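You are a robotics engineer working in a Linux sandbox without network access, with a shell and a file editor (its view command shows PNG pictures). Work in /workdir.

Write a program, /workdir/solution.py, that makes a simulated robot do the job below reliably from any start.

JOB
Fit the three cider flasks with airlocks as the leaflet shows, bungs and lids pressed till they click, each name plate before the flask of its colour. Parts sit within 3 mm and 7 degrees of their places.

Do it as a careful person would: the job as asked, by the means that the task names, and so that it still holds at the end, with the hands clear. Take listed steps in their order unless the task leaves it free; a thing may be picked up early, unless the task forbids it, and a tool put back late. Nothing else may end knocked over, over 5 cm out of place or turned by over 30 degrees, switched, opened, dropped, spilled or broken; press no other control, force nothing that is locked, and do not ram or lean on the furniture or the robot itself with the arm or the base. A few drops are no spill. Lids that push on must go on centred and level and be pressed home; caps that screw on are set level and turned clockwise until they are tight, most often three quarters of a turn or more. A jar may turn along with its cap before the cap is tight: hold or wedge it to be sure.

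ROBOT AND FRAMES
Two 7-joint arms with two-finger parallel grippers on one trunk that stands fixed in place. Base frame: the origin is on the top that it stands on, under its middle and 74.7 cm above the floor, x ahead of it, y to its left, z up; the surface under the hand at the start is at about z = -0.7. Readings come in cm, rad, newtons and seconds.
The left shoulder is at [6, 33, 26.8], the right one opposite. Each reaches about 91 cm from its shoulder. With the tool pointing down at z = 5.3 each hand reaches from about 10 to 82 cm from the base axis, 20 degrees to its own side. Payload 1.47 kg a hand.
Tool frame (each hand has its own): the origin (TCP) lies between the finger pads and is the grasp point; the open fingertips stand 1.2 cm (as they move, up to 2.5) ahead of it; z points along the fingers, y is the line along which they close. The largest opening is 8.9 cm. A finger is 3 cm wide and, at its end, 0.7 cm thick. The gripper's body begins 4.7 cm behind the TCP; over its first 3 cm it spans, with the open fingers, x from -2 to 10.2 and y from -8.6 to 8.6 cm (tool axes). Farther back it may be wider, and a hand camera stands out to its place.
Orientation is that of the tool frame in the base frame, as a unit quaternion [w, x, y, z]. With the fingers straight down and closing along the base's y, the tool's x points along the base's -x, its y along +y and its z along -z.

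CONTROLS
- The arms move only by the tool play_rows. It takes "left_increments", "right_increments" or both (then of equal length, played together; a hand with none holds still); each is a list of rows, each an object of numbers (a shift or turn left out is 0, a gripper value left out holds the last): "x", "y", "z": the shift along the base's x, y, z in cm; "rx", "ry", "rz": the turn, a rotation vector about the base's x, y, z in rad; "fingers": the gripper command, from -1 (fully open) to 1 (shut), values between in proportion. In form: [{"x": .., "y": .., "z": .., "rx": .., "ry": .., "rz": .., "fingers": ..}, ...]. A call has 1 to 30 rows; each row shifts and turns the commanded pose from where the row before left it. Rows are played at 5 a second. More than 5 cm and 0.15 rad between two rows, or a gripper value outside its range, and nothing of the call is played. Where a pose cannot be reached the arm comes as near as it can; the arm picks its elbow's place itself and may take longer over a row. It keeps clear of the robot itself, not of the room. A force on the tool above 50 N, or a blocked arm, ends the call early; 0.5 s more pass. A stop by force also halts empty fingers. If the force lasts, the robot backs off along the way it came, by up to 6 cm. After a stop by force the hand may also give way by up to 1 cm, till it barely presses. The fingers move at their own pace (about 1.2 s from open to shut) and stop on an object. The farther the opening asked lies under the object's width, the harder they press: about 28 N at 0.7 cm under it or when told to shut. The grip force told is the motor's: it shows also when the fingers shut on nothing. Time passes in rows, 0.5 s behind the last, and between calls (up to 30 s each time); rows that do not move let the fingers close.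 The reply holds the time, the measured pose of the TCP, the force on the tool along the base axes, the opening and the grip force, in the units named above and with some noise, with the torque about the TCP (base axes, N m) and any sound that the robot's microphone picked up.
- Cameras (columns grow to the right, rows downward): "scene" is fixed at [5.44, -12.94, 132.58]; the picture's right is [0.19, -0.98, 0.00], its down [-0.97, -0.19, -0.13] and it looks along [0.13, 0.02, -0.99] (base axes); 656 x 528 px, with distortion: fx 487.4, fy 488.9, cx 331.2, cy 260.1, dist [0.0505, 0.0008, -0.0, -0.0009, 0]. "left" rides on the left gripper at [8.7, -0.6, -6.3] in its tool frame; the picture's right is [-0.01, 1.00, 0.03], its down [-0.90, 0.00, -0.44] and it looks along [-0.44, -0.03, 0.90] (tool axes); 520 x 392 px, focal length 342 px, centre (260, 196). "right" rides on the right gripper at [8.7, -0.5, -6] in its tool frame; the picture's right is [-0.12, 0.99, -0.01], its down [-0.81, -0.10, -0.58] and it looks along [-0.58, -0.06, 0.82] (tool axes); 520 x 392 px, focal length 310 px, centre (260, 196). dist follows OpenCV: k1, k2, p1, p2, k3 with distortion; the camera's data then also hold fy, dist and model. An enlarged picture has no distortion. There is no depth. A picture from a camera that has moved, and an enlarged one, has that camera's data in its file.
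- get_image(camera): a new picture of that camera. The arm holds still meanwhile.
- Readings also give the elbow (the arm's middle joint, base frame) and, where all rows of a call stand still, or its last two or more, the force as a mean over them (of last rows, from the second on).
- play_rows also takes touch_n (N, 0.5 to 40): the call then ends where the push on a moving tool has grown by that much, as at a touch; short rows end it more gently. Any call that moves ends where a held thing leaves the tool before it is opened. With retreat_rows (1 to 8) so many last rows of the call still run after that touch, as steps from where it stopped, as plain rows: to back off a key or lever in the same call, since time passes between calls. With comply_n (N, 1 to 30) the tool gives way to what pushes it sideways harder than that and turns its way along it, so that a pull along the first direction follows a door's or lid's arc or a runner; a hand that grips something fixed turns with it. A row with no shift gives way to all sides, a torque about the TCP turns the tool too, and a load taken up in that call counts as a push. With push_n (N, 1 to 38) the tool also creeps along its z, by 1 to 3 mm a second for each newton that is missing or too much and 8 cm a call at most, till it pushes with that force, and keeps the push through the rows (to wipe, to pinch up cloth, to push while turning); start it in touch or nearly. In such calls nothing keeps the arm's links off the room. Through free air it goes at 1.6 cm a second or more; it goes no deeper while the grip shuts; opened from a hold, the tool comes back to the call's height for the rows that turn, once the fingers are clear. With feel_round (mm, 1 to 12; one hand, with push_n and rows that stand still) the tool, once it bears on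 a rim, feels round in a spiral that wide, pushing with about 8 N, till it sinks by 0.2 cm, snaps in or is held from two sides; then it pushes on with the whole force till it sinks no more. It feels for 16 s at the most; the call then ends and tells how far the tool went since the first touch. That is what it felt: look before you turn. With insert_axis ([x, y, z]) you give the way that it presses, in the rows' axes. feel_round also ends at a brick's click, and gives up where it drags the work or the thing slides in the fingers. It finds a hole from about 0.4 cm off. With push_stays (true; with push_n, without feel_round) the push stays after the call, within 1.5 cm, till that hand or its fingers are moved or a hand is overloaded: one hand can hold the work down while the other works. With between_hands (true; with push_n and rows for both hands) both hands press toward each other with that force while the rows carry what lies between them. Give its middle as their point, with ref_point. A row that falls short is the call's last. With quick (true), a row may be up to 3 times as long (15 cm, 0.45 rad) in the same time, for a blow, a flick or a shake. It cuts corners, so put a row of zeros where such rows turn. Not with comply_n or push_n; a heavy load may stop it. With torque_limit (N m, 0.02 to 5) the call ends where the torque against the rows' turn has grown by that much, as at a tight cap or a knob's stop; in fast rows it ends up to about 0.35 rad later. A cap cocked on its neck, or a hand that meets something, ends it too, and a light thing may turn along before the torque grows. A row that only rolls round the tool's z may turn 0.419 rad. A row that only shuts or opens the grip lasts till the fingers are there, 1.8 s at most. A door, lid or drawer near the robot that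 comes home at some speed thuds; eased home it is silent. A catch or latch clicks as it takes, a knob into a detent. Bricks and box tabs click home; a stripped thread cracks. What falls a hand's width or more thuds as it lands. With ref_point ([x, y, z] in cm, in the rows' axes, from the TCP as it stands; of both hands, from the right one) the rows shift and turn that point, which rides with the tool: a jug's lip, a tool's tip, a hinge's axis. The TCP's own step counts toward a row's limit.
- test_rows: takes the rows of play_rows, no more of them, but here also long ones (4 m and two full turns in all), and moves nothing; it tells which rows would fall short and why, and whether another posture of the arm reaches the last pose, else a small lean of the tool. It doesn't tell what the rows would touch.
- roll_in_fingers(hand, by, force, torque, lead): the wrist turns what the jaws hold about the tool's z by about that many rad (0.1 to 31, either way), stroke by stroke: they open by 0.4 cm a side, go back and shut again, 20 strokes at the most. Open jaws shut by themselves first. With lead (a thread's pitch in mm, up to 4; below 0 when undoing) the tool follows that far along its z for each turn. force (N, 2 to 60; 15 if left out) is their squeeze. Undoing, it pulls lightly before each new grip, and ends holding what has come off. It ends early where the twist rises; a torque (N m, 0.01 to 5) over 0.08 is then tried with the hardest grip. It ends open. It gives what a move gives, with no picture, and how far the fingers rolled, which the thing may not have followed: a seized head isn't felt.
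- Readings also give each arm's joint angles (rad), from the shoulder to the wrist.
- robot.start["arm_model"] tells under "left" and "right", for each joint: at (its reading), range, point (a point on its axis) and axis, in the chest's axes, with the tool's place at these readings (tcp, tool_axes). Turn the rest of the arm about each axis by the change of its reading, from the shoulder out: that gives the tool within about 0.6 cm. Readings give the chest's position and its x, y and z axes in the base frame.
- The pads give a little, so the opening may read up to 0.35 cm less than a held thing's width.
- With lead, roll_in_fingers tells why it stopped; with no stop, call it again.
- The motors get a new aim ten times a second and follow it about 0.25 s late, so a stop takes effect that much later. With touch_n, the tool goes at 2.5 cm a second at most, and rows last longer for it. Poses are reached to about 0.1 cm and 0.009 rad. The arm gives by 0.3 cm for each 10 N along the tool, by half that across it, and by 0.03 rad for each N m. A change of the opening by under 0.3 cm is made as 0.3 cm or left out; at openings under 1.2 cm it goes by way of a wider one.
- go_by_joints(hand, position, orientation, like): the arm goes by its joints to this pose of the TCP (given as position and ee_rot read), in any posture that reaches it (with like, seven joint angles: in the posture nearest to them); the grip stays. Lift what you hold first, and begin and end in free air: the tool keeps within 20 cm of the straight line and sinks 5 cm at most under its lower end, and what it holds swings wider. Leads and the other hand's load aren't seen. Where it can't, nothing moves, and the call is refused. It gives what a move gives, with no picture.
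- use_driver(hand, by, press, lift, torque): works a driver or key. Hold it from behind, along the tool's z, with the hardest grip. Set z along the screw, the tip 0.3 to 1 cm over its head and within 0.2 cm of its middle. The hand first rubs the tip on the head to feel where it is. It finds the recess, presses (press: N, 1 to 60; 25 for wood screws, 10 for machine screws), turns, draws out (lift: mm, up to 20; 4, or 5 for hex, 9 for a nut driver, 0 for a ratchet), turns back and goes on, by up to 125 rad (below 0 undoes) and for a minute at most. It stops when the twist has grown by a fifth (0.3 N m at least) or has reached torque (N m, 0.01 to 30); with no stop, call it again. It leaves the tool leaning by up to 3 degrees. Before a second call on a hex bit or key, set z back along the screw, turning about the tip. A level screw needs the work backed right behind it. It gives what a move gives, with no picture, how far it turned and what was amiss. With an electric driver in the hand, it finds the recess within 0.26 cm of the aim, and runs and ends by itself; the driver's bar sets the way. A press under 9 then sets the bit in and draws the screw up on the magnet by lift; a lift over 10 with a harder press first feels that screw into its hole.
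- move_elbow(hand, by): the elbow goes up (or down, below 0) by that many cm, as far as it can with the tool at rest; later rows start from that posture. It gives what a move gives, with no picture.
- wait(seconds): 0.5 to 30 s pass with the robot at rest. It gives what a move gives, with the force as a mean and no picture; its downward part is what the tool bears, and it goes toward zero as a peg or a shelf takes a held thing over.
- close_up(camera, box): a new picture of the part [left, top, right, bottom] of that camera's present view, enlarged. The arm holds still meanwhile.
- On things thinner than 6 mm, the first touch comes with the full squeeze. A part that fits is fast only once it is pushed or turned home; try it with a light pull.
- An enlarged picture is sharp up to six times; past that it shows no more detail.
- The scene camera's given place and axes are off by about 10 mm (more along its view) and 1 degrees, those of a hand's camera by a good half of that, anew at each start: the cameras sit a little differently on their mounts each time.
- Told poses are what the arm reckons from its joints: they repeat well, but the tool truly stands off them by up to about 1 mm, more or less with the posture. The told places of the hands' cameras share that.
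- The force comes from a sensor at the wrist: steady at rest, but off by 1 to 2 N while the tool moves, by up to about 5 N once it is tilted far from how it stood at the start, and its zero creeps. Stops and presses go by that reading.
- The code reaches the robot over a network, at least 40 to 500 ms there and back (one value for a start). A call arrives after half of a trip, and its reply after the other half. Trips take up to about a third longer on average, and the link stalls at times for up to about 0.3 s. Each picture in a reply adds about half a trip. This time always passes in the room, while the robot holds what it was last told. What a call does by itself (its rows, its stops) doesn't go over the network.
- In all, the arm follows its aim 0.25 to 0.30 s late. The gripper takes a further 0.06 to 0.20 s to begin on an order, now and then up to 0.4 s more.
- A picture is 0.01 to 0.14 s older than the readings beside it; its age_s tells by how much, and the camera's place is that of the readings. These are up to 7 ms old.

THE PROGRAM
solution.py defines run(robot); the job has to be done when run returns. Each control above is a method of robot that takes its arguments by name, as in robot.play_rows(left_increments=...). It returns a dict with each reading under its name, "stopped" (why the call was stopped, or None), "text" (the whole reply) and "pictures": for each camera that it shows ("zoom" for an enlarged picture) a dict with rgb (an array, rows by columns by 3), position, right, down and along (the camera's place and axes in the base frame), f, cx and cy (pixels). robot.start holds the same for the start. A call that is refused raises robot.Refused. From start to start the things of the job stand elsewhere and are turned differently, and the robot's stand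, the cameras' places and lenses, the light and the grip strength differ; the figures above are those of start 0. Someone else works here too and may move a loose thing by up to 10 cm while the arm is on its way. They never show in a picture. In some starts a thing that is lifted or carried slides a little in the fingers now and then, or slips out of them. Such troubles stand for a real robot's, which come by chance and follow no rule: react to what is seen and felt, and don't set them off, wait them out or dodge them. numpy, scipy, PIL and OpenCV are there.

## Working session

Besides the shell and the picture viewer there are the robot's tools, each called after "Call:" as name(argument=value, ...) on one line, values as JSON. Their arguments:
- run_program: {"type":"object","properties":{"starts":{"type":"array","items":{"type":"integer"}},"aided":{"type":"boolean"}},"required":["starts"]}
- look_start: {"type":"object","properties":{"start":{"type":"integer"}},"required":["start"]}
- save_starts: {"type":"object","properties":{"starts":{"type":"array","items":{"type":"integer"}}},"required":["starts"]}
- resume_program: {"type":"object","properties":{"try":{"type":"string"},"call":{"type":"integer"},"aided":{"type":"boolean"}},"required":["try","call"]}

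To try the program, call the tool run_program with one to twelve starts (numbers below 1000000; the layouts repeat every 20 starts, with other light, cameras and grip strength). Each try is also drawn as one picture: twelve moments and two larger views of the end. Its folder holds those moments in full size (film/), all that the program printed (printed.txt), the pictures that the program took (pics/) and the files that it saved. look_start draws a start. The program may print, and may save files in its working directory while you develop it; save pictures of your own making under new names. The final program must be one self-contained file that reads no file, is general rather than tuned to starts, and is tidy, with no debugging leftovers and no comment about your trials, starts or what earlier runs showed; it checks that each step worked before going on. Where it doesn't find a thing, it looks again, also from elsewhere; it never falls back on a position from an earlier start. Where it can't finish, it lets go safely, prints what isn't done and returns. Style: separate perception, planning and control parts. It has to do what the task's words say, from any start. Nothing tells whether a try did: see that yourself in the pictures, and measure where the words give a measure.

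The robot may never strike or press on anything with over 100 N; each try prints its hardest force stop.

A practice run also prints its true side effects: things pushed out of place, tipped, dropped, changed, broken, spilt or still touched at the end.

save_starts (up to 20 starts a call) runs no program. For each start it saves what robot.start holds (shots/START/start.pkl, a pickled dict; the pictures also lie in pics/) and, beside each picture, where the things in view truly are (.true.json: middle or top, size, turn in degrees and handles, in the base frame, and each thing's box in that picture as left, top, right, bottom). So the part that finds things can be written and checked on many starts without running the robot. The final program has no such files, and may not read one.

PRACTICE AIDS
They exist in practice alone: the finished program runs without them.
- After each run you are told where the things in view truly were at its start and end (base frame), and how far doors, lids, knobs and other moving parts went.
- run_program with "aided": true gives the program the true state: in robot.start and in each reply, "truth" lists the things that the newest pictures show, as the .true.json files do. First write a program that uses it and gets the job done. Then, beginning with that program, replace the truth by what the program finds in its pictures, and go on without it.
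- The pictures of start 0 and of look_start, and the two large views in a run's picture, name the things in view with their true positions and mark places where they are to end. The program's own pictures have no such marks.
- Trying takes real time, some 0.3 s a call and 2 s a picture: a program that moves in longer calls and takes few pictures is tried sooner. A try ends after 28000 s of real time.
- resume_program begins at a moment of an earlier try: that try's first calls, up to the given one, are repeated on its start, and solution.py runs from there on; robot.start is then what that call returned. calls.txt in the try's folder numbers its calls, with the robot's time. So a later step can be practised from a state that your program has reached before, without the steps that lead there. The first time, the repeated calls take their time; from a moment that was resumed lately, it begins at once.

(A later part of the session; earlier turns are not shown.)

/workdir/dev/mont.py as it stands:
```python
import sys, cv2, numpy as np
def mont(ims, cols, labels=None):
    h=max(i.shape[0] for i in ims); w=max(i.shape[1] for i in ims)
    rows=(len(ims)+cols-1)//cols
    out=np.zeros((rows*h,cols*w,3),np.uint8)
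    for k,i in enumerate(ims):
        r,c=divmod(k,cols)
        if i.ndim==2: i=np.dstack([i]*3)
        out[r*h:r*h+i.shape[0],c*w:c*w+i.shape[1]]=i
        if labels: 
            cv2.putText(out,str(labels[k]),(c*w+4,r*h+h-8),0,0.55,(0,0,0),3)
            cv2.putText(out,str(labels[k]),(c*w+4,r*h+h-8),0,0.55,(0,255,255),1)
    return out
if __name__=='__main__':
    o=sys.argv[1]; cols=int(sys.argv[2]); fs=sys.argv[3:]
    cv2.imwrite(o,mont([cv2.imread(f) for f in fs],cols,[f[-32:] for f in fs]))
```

```bash
cd /workdir; mkdir -p src data; cat > dev/kin0.py <<'E'
import numpy as np, pickle, time
from scipy.spatial.transform import Rotation
def pose(R=np.eye(3),p=(0,0,0)):
    T=np.eye(4); T[:3,:3]=R; T[:3,3]=p; return T
def unit(v): v=np.asarray(v,float); return v/np.linalg.norm(v,axis=-1,keepdims=True)
def skew(a): return np.array([[0,-a[2],a[1]],[a[2],0,-a[0]],[-a[1],a[0],0]])
class Chain:
    def __init__(s,m,chest):
        back=np.eye(4); s.axis=[]; s.point=[]
        for p,a,q in zip(m['point'],m['axis'],m['at']):
            p=back[:3,:3]@(np.array(p)+chest)+back[:3,3]; a=unit(back[:3,:3]@a)
            s.axis.append(a); s.point.append(p)
            R=Rotation.from_rotvec(-q*a).as_matrix(); back=pose(R,p-R@p)@back
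        s.axis=np.array(s.axis); s.point=np.array(s.point)
        s.home=back@pose(Rotation.from_matrix(np.array(m['tool_axes']).T).as_matrix(),np.array(m['tcp'])+chest)
        s.lo,s.hi=np.array(m['range']).T
        s.K=np.zeros((7,4,4))
        for i in range(7): s.K[i,:3,:3]=skew(s.axis[i]); s.K[i,:3,3]=-np.cross(s.axis[i],s.point[i])
        s.K2=s.K@s.K
    def frames(s,Q):
        Q=np.asarray(Q)[...,None,None]; E=np.eye(4)+np.sin(Q)*s.K+(1-np.cos(Q))*s.K2
        for i in range(1,7): E[...,i,:,:]=E[...,i-1,:,:]@E[...,i,:,:]
        return E
    def tool(s,Q): return s.frames(Q)[...,6,:,:]@s.home
    def solve(s,G,q,it=100):
        q=np.array(q,float)
        for _ in range(it):
            E=s.frames(q); T=E[6]@s.home
            a=np.einsum('jab,jb->ja',E[:,:3,:3],s.axis); p=np.einsum('jab,jb->ja',E[:,:3,:3],s.point)+E[:,:3,3]
            J=np.hstack([np.cross(a,T[:3,3]-p)/30,a]).T
            e=np.r_[(G[:3,3]-T[:3,3])/30,Rotation.from_matrix(G[:3,:3]@T[:3,:3].T).as_rotvec()]
            d=J.T@np.linalg.solve(J@J.T+1e-3*np.eye(6),e); q=np.clip(q+d/max(1,abs(d).max()/0.3),s.lo+.05,s.hi-.05)
        return q,np.linalg.norm(e)
class Ex:
    def __init__(s,robot):
        s.r=robot; S=robot.start; s.last=S; s.log=[]
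        s.c={h:Chain(S['arm_model'][h],np.array(S['chest position'])) for h in('left','right')}
        s.sg={'left':np.array([-1,1,-1,1,-1,1,-1]),'right':np.ones(7)}
    def go(s,h,q,canon=True):
        q=np.array(q)*(s.sg[h] if canon else 1)
        q0=np.array(s.last[h+'_joint angles']); n=int(abs(q-q0)[:6].max()/1.1)+1
        for k in range(1,n+1):
            qq=q0+(q-q0)*k/n
            T=s.c[h].tool(qq); x=Rotation.from_matrix(T[:3,:3]).as_quat()
            try: s.last=s.r.go_by_joints(hand=h,position=T[:3,3].tolist(),orientation=[x[3],*x[:3]],like=qq.tolist())
            except s.r.Refused as e: print('refused',h,qq.round(2),e); return False
            if s.last['stopped'] or abs(s.last[h+'_joint angles']-qq).max()>0.15: print('off',h,qq.round(2),s.last[h+'_joint angles'],s.last['stopped'])
        return True
    def rows(s,h,rows,**k):
        s.last=s.r.play_rows(**{h+'_increments':rows},**k); return s.last
    def pic(s,h,tag='',box=None):
        r=s.r.close_up(camera=h,box=box) if box else s.r.get_image(camera=h)
        s.log.append(dict(cam=h,tag=tag,pic=list(r['pictures'].values())[0],state={k:v for k,v in s.last.items() if k not in('pictures','text')},truth=r.get('truth')))
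    def save(s): pickle.dump(dict(start=s.r.start,log=s.log),open('log.pkl','wb'))
E
cat > solution.py <<'E'
import sys; sys.path.insert(0,'/workdir/dev')
from kin0 import *
def run(robot):
    e=Ex(robot)
    e.go('left',[0,0,0,1.571,0,1.571,3.0])
    e.go('right',[0,-0.5,0,1.5,0,2.0,0])
    e.go('right',[1.25,-1.2,0,2.3,0,0.0,0])
    e.pic('right','a')
    for j in (-0.7,-1.9,1.25,2.9):
        e.go('left',[j,0,0,1.571,0,1.571,3.0]); e.pic('right','a'); e.pic('scene','a')
    e.go('left',[-1.0,0,0,1.571,0,1.571,3.0])
    for j7 in (-2.25,-0.7):
        e.go('left',[-1.0,0,0,1.571,0,1.571,j7])
        for f in (-1,-0.2,0.8):
            e.rows('left',[{'fingers':f}]); print(f,e.last['left_gripper_width']); e.pic('right','g',[130,0,390,196]); 
        e.pic('right','a')
    e.save()
E
```

```text
(no output)
```

Call:
run_program(starts=[18], aided=true)

```text
start 18: the program ran to its end; ended at 73 s after 41 calls; force stops 0; side effects: none; picture: runs/005_start18/film.png
truly, at the start (base frame, cm): airlock cup middle [47.9, -5.1, 3.4], turned 129.0 degrees; airlock bell middle [16.4, -6.4, 1.4], turned -132.0 degrees; red name plate middle [41.3, -63.6, 2.5], turned 138.0 degrees; airlock cup middle [37.8, 8.0, 3.4], turned -32.0 degrees; airlock bell middle [35.3, 21.1, 1.4], turned 87.0 degrees; yellow name plate middle [30.1, -53.5, 2.5], turned 138.0 degrees; airlock cup middle [49.1, 19.3, 3.4], turned -162.0 degrees; airlock bell middle [12.6, 7.6, 1.4], turned -44.0 degrees; green name plate middle [35.7, -58.5, 2.5], turned 139.0 degrees; rubber bung middle [51.5, -29.7, 1.1], turned -31.0 degrees; airlock lid middle [43.2, 16.1, 0.8], turned 80.0 degrees; rubber bung middle [58.1, -41.7, 1.1], turned -13.0 degrees; airlock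 lid middle [57.1, -53.3, 0.8], turned -111.0 degrees; rubber bung middle [49.7, -73.7, 1.1], turned 63.0 degrees; airlock lid middle [54.5, -7.9, 0.8], turned 29.0 degrees; leaflet middle [66.1, 19.9, 12.6], turned -84.0 degrees
truly, at the end (base frame, cm): airlock cup middle [47.9, -5.1, 3.4], turned 129.0 degrees; red name plate middle [41.3, -63.6, 2.5], turned 138.0 degrees; airlock cup middle [37.8, 8.0, 3.4], turned -32.0 degrees; airlock bell middle [35.3, 21.1, 1.4], turned 87.0 degrees; airlock cup middle [49.1, 19.3, 3.4], turned -162.0 degrees; airlock bell middle [12.6, 7.6, 1.4], turned -44.0 degrees; rubber bung middle [51.5, -29.7, 1.1], turned -31.0 degrees; airlock lid middle [43.2, 16.1, 0.8], turned 80.0 degrees; rubber bung middle [58.1, -41.7, 1.1], turned -13.0 degrees; airlock lid middle [57.1, -53.3, 0.8], turned -111.0 degrees; rubber bung middle [49.7, -73.7, 1.1], turned 63.0 degrees; airlock lid middle [54.5, -7.9, 0.8], turned 29.0 degrees; airlock rest middle [28.9, 11.5, 1.0], turned -82.0 degrees
off right [ 0.64 -0.85 -0.01  1.9  -0.    1.    0.  ] [0.101, -0.874, 0.147, 1.876, 0.497, 1.098, -0.339] None
off right [ 1.25 -1.2   0.    2.3   0.    0.    0.  ] [2.327, -0.89, 0.154, 1.878, 1.445, -1.07, -2.002] None
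off left [ 0.7   0.    0.    1.57  0.    1.57 -3.  ] [0.44, -0.002, 0.258, 1.576, 0.002, 1.564, -3.0] None
off left [ 1.17 -0.    0.13  1.57  0.    1.57 -3.  ] [0.735, 0.002, 0.565, 1.569, -0.002, 1.573, -2.997] None
refused left [ 1.9   0.    0.    1.57  0.    1.57 -3.  ] it found no way there; nothing moved
off left [-0.26  0.    0.28  1.57 -0.    1.57 -3.  ] [0.084, 0.003, -0.058, 1.567, 0.003, 1.574, -3.0] None
off left [-1.25  0.    0.    1.57  0.    1.57 -3.  ] [-0.562, -0.003, -0.686, 1.573, 0.0, 1.574, -3.0] None
off left [-1.34 -0.   -0.46  1.57  0.    1.57 -3.  ] [-0.838, -0.01, -0.958, 1.578, -0.005, 1.574, -2.995] None
off left [-2.12 -0.   -0.23  1.57  0.    1.57 -3.  ] [-1.574, 0.0, -0.773, 1.571, 0.002, 1.574, -3.002] None
off left [-2.9   0.    0.    1.57  0.    1.57 -3.  ] [-1.822, -0.009, -1.075, 1.576, -0.005, 1.567, -2.997] None
off left [-0.88 -0.01 -0.72  1.57 -0.    1.57 -3.  ] [-1.114, -0.003, -0.49, 1.573, -0.002, 1.571, -2.998] None
off left [ 0.06 -0.   -0.36  1.57 -0.    1.57 -3.  ] [-0.414, -0.01, 0.115, 1.58, -0.002, 1.569, -3.0] None
off left [ 1.    0.    0.    1.57  0.    1.57 -3.  ] [0.274, 0.003, 0.724, 1.567, 0.0, 1.573, -3.004] None
off left [1.   0.   0.   1.57 0.   1.57 2.25] [0.319, -0.003, 0.677, 1.576, 0.002, 1.566, 2.246] None
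-1 8.88
-0.2 5.29
0.8 0.81
off left [1.   0.   0.   1.57 0.   1.57 0.7 ] [0.333, 0.0, 0.663, 1.573, 0.002, 1.569, 0.693] None
-1 8.88
-0.2 5.29
0.8 0.81
```

```bash
cd /workdir; python3 dev/mont.py tmp/a.jpg 4 $(ls runs/005_start18/pics/*{right,zoom}.png | tail -n +2 | head -12)
```

```text
(no output)
```

View /workdir/tmp/a.jpg

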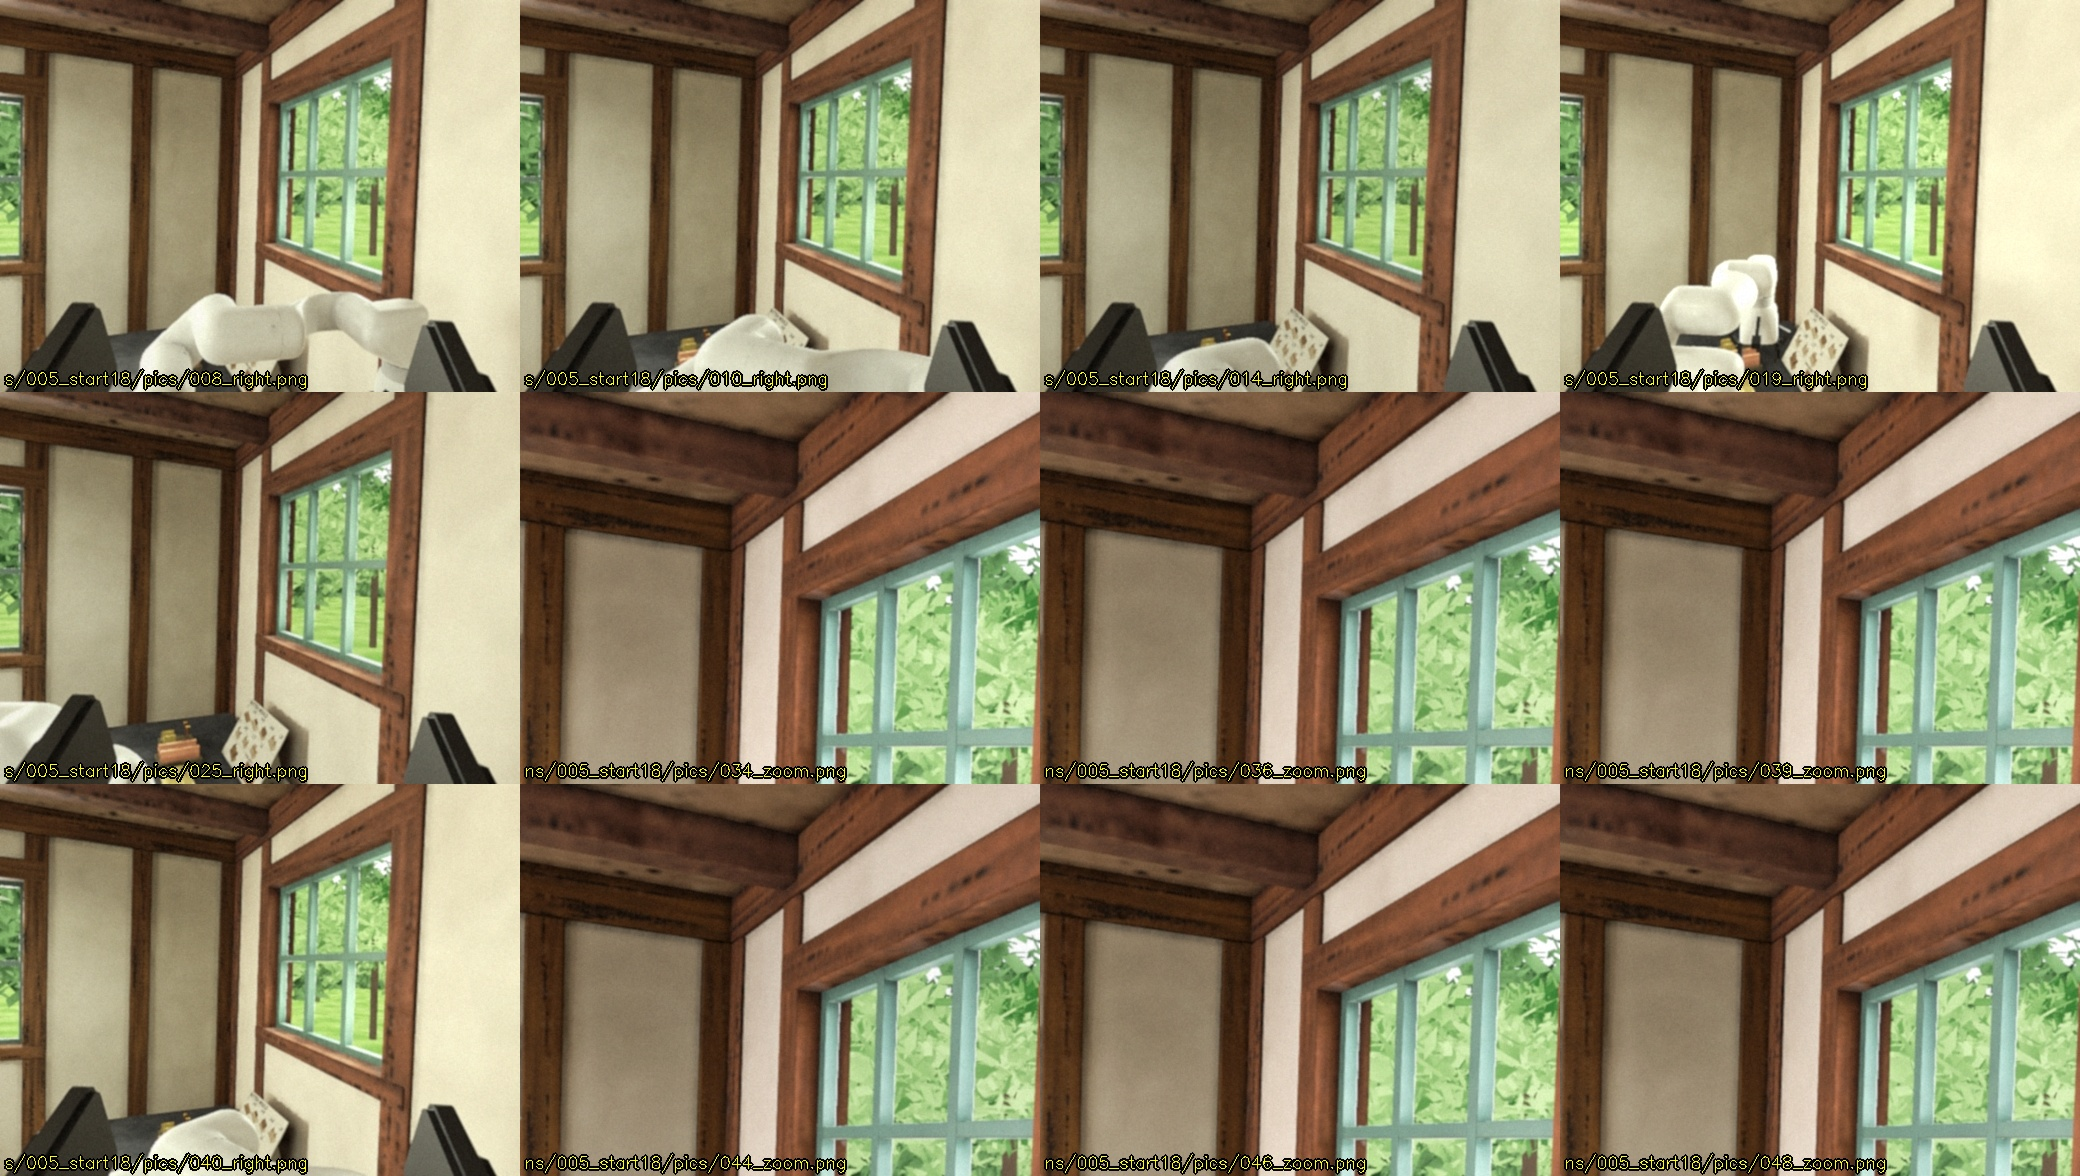

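```bash
cd /workdir; cat > solution.py <<'E'
import sys; sys.path.insert(0,'/workdir/dev')
from kin0 import *
np.set_printoptions(precision=2,suppress=True,linewidth=200)
def run(robot):
    e=Ex(robot); rng=np.random.default_rng(0)
    e.go('left',[0.3,-0.3,0,1.571,0,1.87,3.0])
    h='right'; c=e.c[h]; f=open('out.txt','w')
    for k in range(36):
        q0=np.array(e.last[h+'_joint angles'])
        while 1:
            q=rng.uniform([-1.5,-1.0,-1.0,0.6,-1.5,0.3,-3],[1.2,0.6,1.0,2.6,1.5,2.2,3])
            P=c.tool(q0+np.linspace(0,1,10)[:,None]*(q-q0))[:,:3,3]
            if P[:,2].min()>31 and P[:,0].max()<62 and P[:,1].max()<0 and P[-1,2]<60 and np.hypot(P[:,0]-6,P[:,1]+33).min()>25 and abs(q-q0).max()<(1.0 if k%2 else 2.5): break
        T=c.tool(q); x=Rotation.from_matrix(T[:3,:3]).as_quat(); t=e.last['t']; t0=time.time()
        try:
            e.last=robot.go_by_joints(hand=h,position=T[:3,3].tolist(),orientation=[x[3],*x[:3]],like=q.tolist())
            print(q,'step',abs(q-q0).max().round(2),'dev',np.array(e.last[h+'_joint angles'])-q,round(e.last['t']-t,1),round(time.time()-t0,1),e.last['stopped'],file=f)
        except robot.Refused as x: print(q,'step',q-q0,x,'sink',(min(P[0,2],P[-1,2])-P[:,2].min()).round(1),file=f)
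    f.close()
    e.go('right',[0.6,-0.5,0,1.8,0,1.5,0])
    e.go('right',[1.25,-0.9,0,2.5,0,0.45,0])
    e.pic('right','a')
    for j in (-0.7,1.25):
        e.go('left',[j,-0.3,0,1.87,0,1.571,3.0]); e.pic('right','a'); e.pic('scene','a')
    for j7 in (-1.0,0.57):
        e.go('left',[-0.3,-0.3,0,1.5,0,1.94,j7])
        for f in (-1,-0.2,0.8):
            e.rows('left',[{'fingers':f}]); e.pic('right','g',[270,110,500,290]); 
        e.pic('right','a')
    e.save()
E
```

```text
(no output)
```

Call:
run_program(starts=[18], aided=true)

```text
start 18: the simulator could not run this start; take another
```

```bash
cd /workdir; cat runs/006_start18/out.txt; python3 dev/mont.py tmp/a.jpg 4 $(ls runs/006_start18/pics/*{right,zoom}.png | tail -n +2 | head -12)
```

```text
ls: cannot access 'runs/006_start18/pics/*zoom.png': No such file or directory
Traceback (most recent call last):
  File "/workdir/dev/mont.py", line 16, in <module>
    cv2.imwrite(o,mont([cv2.imread(f) for f in fs],cols,[f[-32:] for f in fs]))
                  ~~~~^^^^^^^^^^^^^^^^^^^^^^^^^^^^^^^^^^^^^^^^^^^^^^^^^^^^^^^^
  File "/workdir/dev/mont.py", line 3, in mont
    h=max(i.shape[0] for i in ims); w=max(i.shape[1] for i in ims)
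ValueError: max() iterable argument is empty
```

View /workdir/tmp/a.jpg

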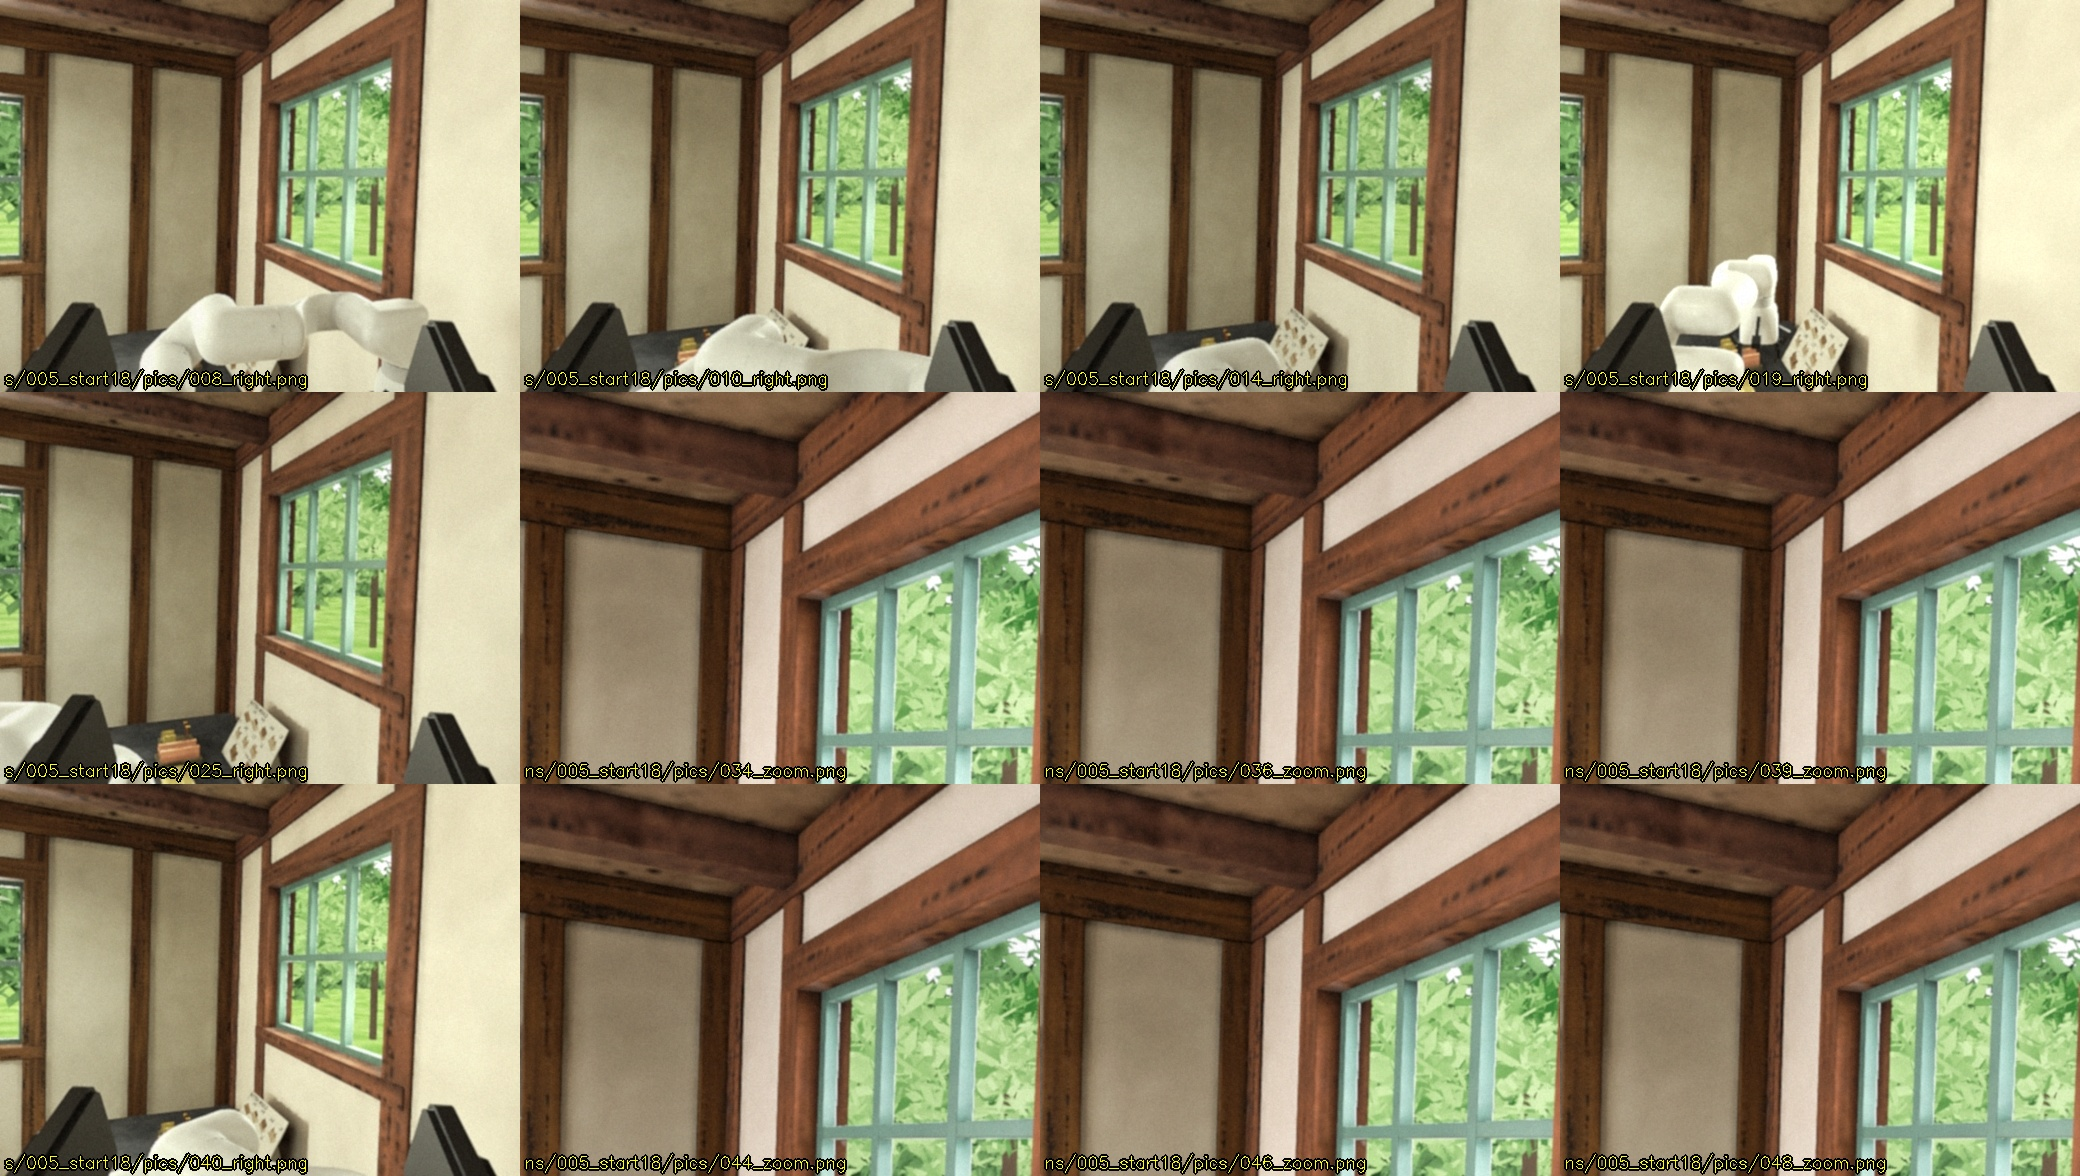

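```bash
cd /workdir; ls -la runs/006_start18 runs/006_start18/pics; cat runs/006_start18/printed.txt runs/006_start18/calls.txt; ps aux --sort=-%cpu | head -5; free -g; df -h . | tail -1
```

```text
runs/006_start18:
total 20
drwxr-xr-x 4 agent agent 4096 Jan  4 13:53 .
drwxr-xr-x 8 agent agent 4096 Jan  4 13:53 ..
drwxr-xr-x 2 agent agent 4096 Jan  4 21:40 .link
-rw-r--r-- 1 agent agent    0 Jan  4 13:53 out.txt
drwxr-xr-x 2 agent agent 4096 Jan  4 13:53 pics
-rw-r--r-- 1 agent agent    0 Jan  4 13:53 printed.txt
-rw-r--r-- 1 agent agent 1680 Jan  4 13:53 solution.py

runs/006_start18/pics:
total 1012
drwxr-xr-x 2 agent agent   4096 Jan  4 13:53 .
drwxr-xr-x 4 agent agent   4096 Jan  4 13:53 ..
-rw-r--r-- 1 agent agent    194 Jan  1  1970 000_left.json
-rw-r--r-- 1 agent agent 252386 Jan  1  1970 000_left.png
-rw-r--r-- 1 agent agent    198 Jan  1  1970 000_right.json
-rw-r--r-- 1 agent agent 307893 Jan  1  1970 000_right.png
-rw-r--r-- 1 agent agent    270 Jan  1  1970 000_scene.json
-rw-r--r-- 1 agent agent 447915 Jan  1  1970 000_scene.png
USER       PID %CPU %MEM    VSZ   RSS TTY      STAT START   TIME COMMAND
root         1  0.1  0.3  64648 12572 ?        S<Ll 13:42   0:47 /process_api --firecracker-init --addr 0.0.0.0:2024 --max-ws-buffer-size 32768 --block-local-connections --log-vsock-port 5002 --control-vsock-port 5001 --listen-vsock-port 2024 --tcp-readiness-only --auth-required
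root      1383  0.1  0.0      0     0 ?        I    21:40   0:00 [kdamond.0]
root      1334  0.0  0.0      0     0 ?        I    21:40   0:00 [kworker/0:1-virtio_vsock]
               total        used        free      shared  buff/cache   available
Mem:               3           0           3           0           0           3
Swap:              0           0           0
/dev/vda        252G  1.5G   80G   2% /cat: runs/006_start18/calls.txt: No such file or directory
```

```bash
cd /workdir
cat >> dev/kin0.py <<'E'
def watchdog(sec):
    import signal, faulthandler
    def h(*a): raise SystemError('watchdog')
    try: signal.signal(signal.SIGALRM,h); signal.alarm(int(sec))
    except ValueError: pass
    faulthandler.dump_traceback_later(sec+60,exit=True,file=open('watchdog.txt','w'))
E
python3 - <<'E'
s=open('/workdir/solution.py').read()
s=s.replace("    e=Ex(robot);","    watchdog(400); e=Ex(robot);").replace("while 1:","for _ in range(20000):").replace(".min()>25",".min()>21").replace("2.5): break\n","2.5): break\n        else: continue\n")
open('/workdir/solution.py','w').write(s)
E
sed -n 1,18p solution.py
```

```text
import sys; sys.path.insert(0,'/workdir/dev')
from kin0 import *
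np.set_printoptions(precision=2,suppress=True,linewidth=200)
def run(robot):
    watchdog(400); e=Ex(robot); rng=np.random.default_rng(0)
    e.go('left',[0.3,-0.3,0,1.571,0,1.87,3.0])
    h='right'; c=e.c[h]; f=open('out.txt','w')
    for k in range(36):
        q0=np.array(e.last[h+'_joint angles'])
        for _ in range(20000):
            q=rng.uniform([-1.5,-1.0,-1.0,0.6,-1.5,0.3,-3],[1.2,0.6,1.0,2.6,1.5,2.2,3])
            P=c.tool(q0+np.linspace(0,1,10)[:,None]*(q-q0))[:,:3,3]
            if P[:,2].min()>31 and P[:,0].max()<62 and P[:,1].max()<0 and P[-1,2]<60 and np.hypot(P[:,0]-6,P[:,1]+33).min()>21 and abs(q-q0).max()<(1.0 if k%2 else 2.5): break
        else: continue
        T=c.tool(q); x=Rotation.from_matrix(T[:3,:3]).as_quat(); t=e.last['t']; t0=time.time()
        try:
            e.last=robot.go_by_joints(hand=h,position=T[:3,3].tolist(),orientation=[x[3],*x[:3]],like=q.tolist())
            print(q,'step',abs(q-q0).max().round(2),'dev',np.array(e.last[h+'_joint angles'])-q,round(e.last['t']-t,1),round(time.time()-t0,1),e.last['stopped'],file=f)
```

Call:
run_program(starts=[18], aided=true)

```text
start 18: the program ran to its end; ended at 132 s after 54 calls; force stops 0; side effects: none; picture: runs/007_start18/film.png
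truly, at the start (base frame, cm): airlock cup middle [47.9, -5.1, 3.4], turned 129.0 degrees; airlock bell middle [16.4, -6.4, 1.4], turned -132.0 degrees; red name plate middle [41.3, -63.6, 2.5], turned 138.0 degrees; airlock cup middle [37.8, 8.0, 3.4], turned -32.0 degrees; airlock bell middle [35.3, 21.1, 1.4], turned 87.0 degrees; yellow name plate middle [30.1, -53.5, 2.5], turned 138.0 degrees; airlock cup middle [49.1, 19.3, 3.4], turned -162.0 degrees; airlock bell middle [12.6, 7.6, 1.4], turned -44.0 degrees; green name plate middle [35.7, -58.5, 2.5], turned 139.0 degrees; rubber bung middle [51.5, -29.7, 1.1], turned -31.0 degrees; airlock lid middle [43.2, 16.1, 0.8], turned 80.0 degrees; rubber bung middle [58.1, -41.7, 1.1], turned -13.0 degrees; airlock lid middle [57.1, -53.3, 0.8], turned -111.0 degrees; rubber bung middle [49.7, -73.7, 1.1], turned 63.0 degrees; airlock lid middle [54.5, -7.9, 0.8], turned 29.0 degrees; leaflet middle [66.1, 19.9, 12.6], turned -84.0 degrees
truly, at the end (base frame, cm): airlock cup middle [47.9, -5.1, 3.4], turned 129.0 degrees; red name plate middle [41.3, -63.6, 2.5], turned 138.0 degrees; airlock cup middle [37.8, 8.0, 3.4], turned -32.0 degrees; airlock bell middle [35.3, 21.1, 1.4], turned 87.0 degrees; yellow name plate middle [30.1, -53.5, 2.5], turned 138.0 degrees; airlock cup middle [49.1, 19.3, 3.4], turned -162.0 degrees; airlock bell middle [12.6, 7.6, 1.4], turned -44.0 degrees; green name plate middle [35.7, -58.5, 2.5], turned 139.0 degrees; rubber bung middle [51.5, -29.7, 1.1], turned -31.0 degrees; airlock lid middle [43.2, 16.1, 0.8], turned 80.0 degrees; rubber bung middle [58.1, -41.7, 1.1], turned -13.0 degrees; airlock lid middle [57.1, -53.3, 0.8], turned -111.0 degrees; rubber bung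 middle [49.7, -73.7, 1.1], turned 63.0 degrees; airlock lid middle [54.5, -7.9, 0.8], turned 29.0 degrees
```

```bash
cd /workdir; cat runs/007_start18/out.txt; python3 dev/mont.py tmp/a.jpg 4 $(ls runs/007_start18/pics/*{right,zoom}.png | tail -n +2 | head -12)
```

```text
[ 0.47 -0.13  0.87  2.23 -1.49  1.93 -2.8 ] step 1.25 dev [ 0.01  0.   -0.01 -0.    0.   -0.    0.  ] 2.6 2.2 None
[ 0.33  0.05  0.37  1.77 -1.15  1.57 -2.96] step 0.49 dev [-0.13  0.01  0.14 -0.01 -0.    0.01  0.  ] 1.7 1.8 None
[ 0.41 -0.63 -0.71  2.1   0.51  1.12 -2.18] step 1.66 dev [ 0.01 -0.   -0.01 -0.   -0.01 -0.    0.  ] 3.0 2.4 None
[ 0.65 -0.47 -0.51  2.05 -0.07  0.58 -2.48] step 0.57 dev [ 0.    0.   -0.   -0.   -0.01  0.    0.01] 2.0 1.5 None
[-1.15 -0.8   0.82  1.41  0.96  2.   -1.64] step 1.8 dev [ 0.07  0.05  0.03  0.01 -0.07 -0.06  0.04] 3.1 2.9 None
[-1.39 -0.07 -0.15  1.92  0.09  1.09 -0.89] step 1.0 dev [-0.03  0.    0.02 -0.    0.    0.01 -0.01] 2.4 1.9 None
[ 0.46 -0.58 -0.02  2.17  0.6   1.87  0.27] step 1.88 dev [-0.01  0.    0.01 -0.    0.    0.01 -0.  ] 3.2 2.9 None
[ 0.17 -0.05 -0.79  1.78  0.77  1.32  1.04] step 0.78 dev [-0.01  0.    0.   -0.    0.    0.01 -0.01] 2.0 1.7 None
[ 0.41 -0.41 -0.01  2.2  -0.71  0.57  2.81] step 1.78 dev [ 0.  0. -0. -0. -0.  0. -0.] 3.3 2.9 None
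[-0.51 -0.77 -0.7   2.53 -1.29  0.54  2.8 ] step 0.92 dev [-0.04  0.02  0.03  0.    0.03 -0.03 -0.01] 3.1 2.4 None
[-0.93  0.43 -0.61  1.1  -0.41  2.15  0.31] step 2.47 dev [ 0.02  0.   -0.04  0.    0.01 -0.01 -0.01] 4.7 4.0 None
[-1.1   0.31 -0.76  1.52 -0.81  1.92 -0.34] step 0.64 dev [-0.01 -0.    0.01 -0.   -0.    0.   -0.  ] 2.0 1.6 None
[ 1.2  -0.57 -0.63  1.9  -1.18  1.8  -1.92] step 2.3 dev [-0.07  0.03  0.03  0.    0.03 -0.04 -0.02] 3.7 3.3 None
[ 0.73 -0.25 -0.28  1.72 -1.15  1.25 -2.36] step 0.52 dev [-0.04  0.01  0.03 -0.01  0.02 -0.   -0.01] 1.9 1.5 None
[-0.66 -0.87 -0.65  1.78 -1.27  2.09 -2.93] step 1.35 dev [-0.03  0.01  0.    0.    0.02 -0.02 -0.  ] 3.8 3.2 None
[-0.17  0.01 -0.07  1.81 -0.59  1.25 -2.82] step 0.87 dev [ 0.03  0.01 -0.02 -0.01 -0.01  0.01  0.01] 2.1 1.7 None
[-1.07 -0.16 -0.05  1.76 -0.82  0.94 -1.04] step 1.77 dev [ 0.09 -0.   -0.07 -0.   -0.01  0.01  0.  ] 4.0 3.3 None
[-0.72 -0.23 -0.73  2.07 -1.27  0.6  -0.86] step 0.61 dev [-0.   -0.    0.   -0.    0.01 -0.   -0.01] 1.8 1.5 None
[ 1.   -0.91 -0.05  2.36  0.13  0.97  0.65] step 1.71 dev [-0.03  0.    0.02  0.    0.03 -0.   -0.02] 3.6 3.0 None
[ 0.29 -0.33 -0.77  2.02 -0.78  0.87 -0.1 ] step 0.94 dev [-0.05  0.01  0.04  0.    0.02 -0.01 -0.01] 3.0 2.2 None
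[ 0.55  0.07 -0.23  1.38  0.47  2.14 -0.47] step 1.28 dev [ 0.08  0.   -0.09 -0.    0.    0.    0.  ] 3.4 3.0 None
[-0.33  0.1   0.5   1.5   0.48  1.49 -0.09] step 0.96 dev [ 0.03  0.   -0.03 -0.   -0.    0.01  0.  ] 2.1 1.7 None
[-1.34  0.15 -0.68  1.57 -0.02  0.82 -2.51] step 2.42 dev [-0.08 -0.01  0.09  0.   -0.03 -0.    0.01] 5.4 4.7 None
[-0.66 -0.38 -0.52  2.33  0.31  0.39 -1.5 ] step 1.0 dev [ 0.02 -0.   -0.01  0.   -0.02 -0.01  0.02] 2.4 2.3 None
[-1.04  0.14 -0.56  1.84  0.4   0.72 -2.81] step 1.32 dev [ 0.08  0.01 -0.08 -0.01  0.02  0.01 -0.01] 3.4 2.6 None
```

View /workdir/tmp/a.jpg

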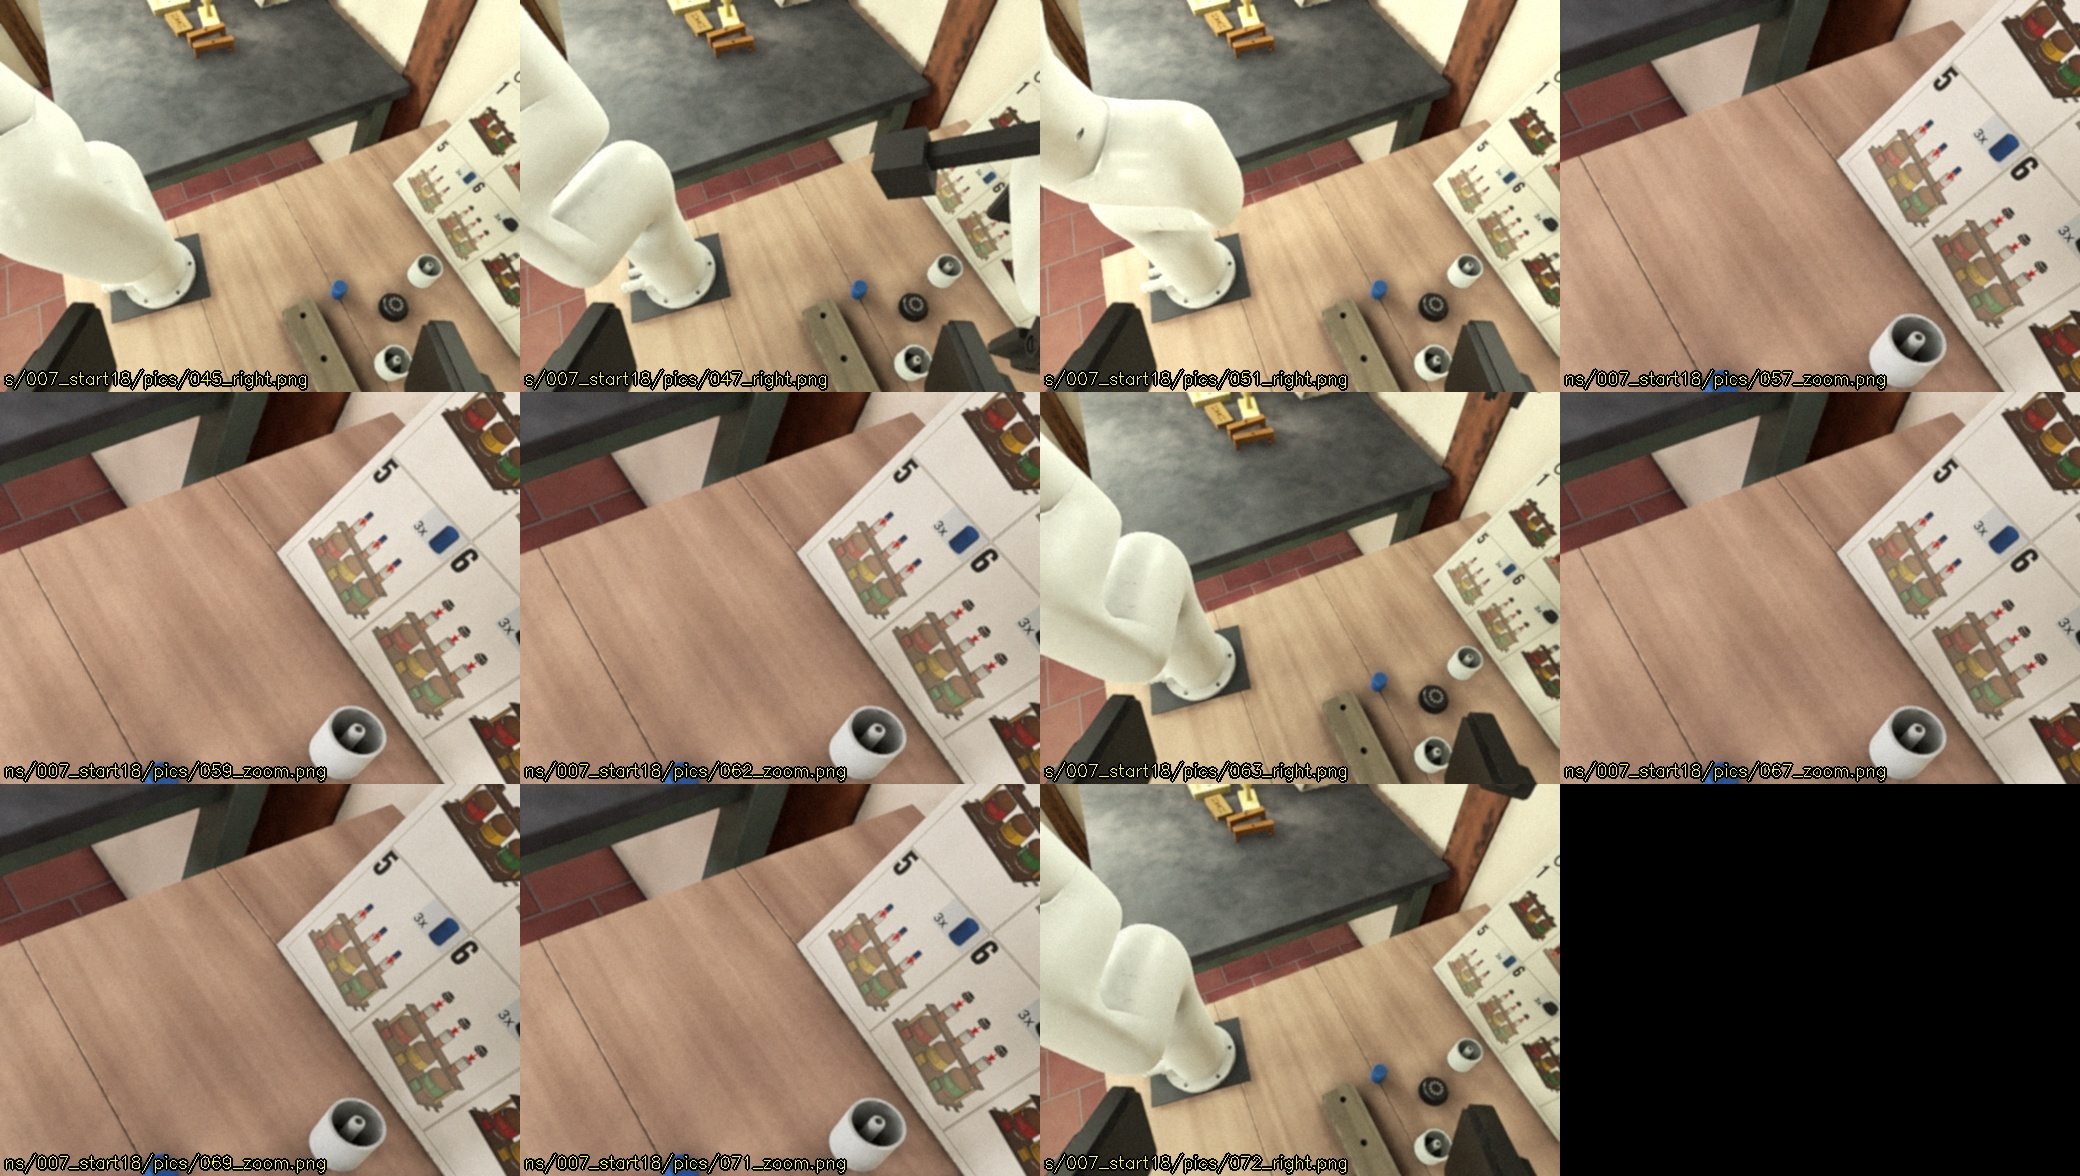

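```bash
cd /workdir; cat > tmp/t.py <<'E'
import sys; sys.path.insert(0,'/workdir/dev')
from kin0 import *
np.set_printoptions(precision=2,suppress=True,linewidth=200)
S=pickle.load(open('shots/1/start.pkl','rb'))
for h in('left','right'):
    c=Chain(S['arm_model'][h],np.array(S['chest position'])); print(c.axis.T,c.point.T,c.home,sep='\n')
p=S['pictures']['right']; C=pose(np.c_[p['right'],p['down'],p['along']],p['position']); M=np.linalg.inv(c.tool(S['right_joint angles']))@C
for q in ([0,-0.75,0,2.4,0,0.53,0],[0,-0.6,0,1.85,0,1.63,0]):
    T=c.tool(q); C=T@M; out=[]
    for v in(0,196,392):
        d=C[:3,:3]@[260/340,(v-196)/340,1]; out.append((C[:3,3]-d*C[2,3]/d[2])[:2]-[6,-33])
    print(T[:3,3],C[:3,3],np.array(out).ravel())
E
python3 tmp/t.py; cat > solution.py <<'E'
import sys; sys.path.insert(0,'/workdir/dev')
from kin0 import *
def run(robot):
    watchdog(500); e=Ex(robot); S=robot.start
    ys=[t['centre'][1] for t in S['truth']] or [-70]
    sc=S['pictures']['scene']
    def grip(h):
        d=np.array(e.last[h+'_position'])+[0,0,12]-sc['position']; z=d@sc['along']
        u=sc['cx']+sc['f']*(d@sc['right'])/z; v=sc['cy']+sc['f']*(d@sc['down'])/z; r=sc['f']*18/z
        if abs(d[2])/np.linalg.norm(d)<0.55 and 0<u<656 and 0<v<528:
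            e.pic('scene','grip'+h,[int(max(0,u-r)),int(max(0,v-r)),int(min(656,u+r)),int(min(528,v+r))])
    grip('left'); grip('right')
    A=lambda a:[np.radians(a),-0.75,0,2.4,0,0.53,0]; B=lambda a:[np.radians(a),-0.6,0,1.85,0,1.63,0]
    e.last=robot.play_rows(left_increments=[{'z':(45-S['left_position'][2])/4}]*4,right_increments=[{'z':(45-S['right_position'][2])/4}]*4)
    e.go('right',B(-10)); e.go('left',B(-10))
    for h in('left','right'):
        hs=[60,25,-10]+([-45,-85] if (h=='right' and min(ys)<-40) else [-45] if h=='left' else [])
        for a in hs[::-1]:
            e.go(h,B(a)); e.pic(h,'B')
        e.rows(h,[{'fingers':-0.2}])
        for a in hs:
            e.go(h,A(a)); e.pic(h,'A')
    e.pic('scene')
    e.save()
E
```

```text
[[ 0.  0. -0.  0. -0.  0. -0.]
 [ 0.  1.  0.  1. -0.  1.  0.]
 [-1.  0. -1.  0. -1.  0. -1.]]
[[  5.99   5.99   5.99  11.24   3.49   3.49  -4.11]
 [ 32.99  32.99  32.99  32.99  32.99  32.99  32.99]
 [ 26.82  26.82  56.12  56.13  90.38  90.38 100.08]]
[[ -1.    -0.     0.    -4.1 ]
 [  0.    -1.    -0.    32.99]
 [  0.    -0.     1.   115.06]
 [  0.     0.     0.     1.  ]]
[[ 0.  0.  0.  0.  0.  0.  0.]
 [ 0.  1.  0.  1. -0.  1.  0.]
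 [ 1.  0.  1. -0.  1. -0.  1.]]
[[  5.99   5.99   5.99  11.24   3.5    3.5   -4.1 ]
 [-33.01 -33.01 -33.01 -33.01 -33.01 -33.01 -33.01]
 [ 26.82  26.82  56.13  56.13  90.38  90.38 100.08]]
[[ -1.    -0.     0.    -4.09]
 [  0.    -1.     0.   -33.  ]
 [  0.     0.     1.   115.06]
 [  0.     0.     0.     1.  ]]
[ 49.2  -33.01  48.95] [ 49.27 -33.43  59.35] [135.15 -61.99  75.84 -48.29  42.01 -40.48]
[ 37.56 -33.01  50.24] [ 44.3  -33.43  58.15] [ 56.12 -34.65  26.64 -42.36 -12.82 -52.66]
```

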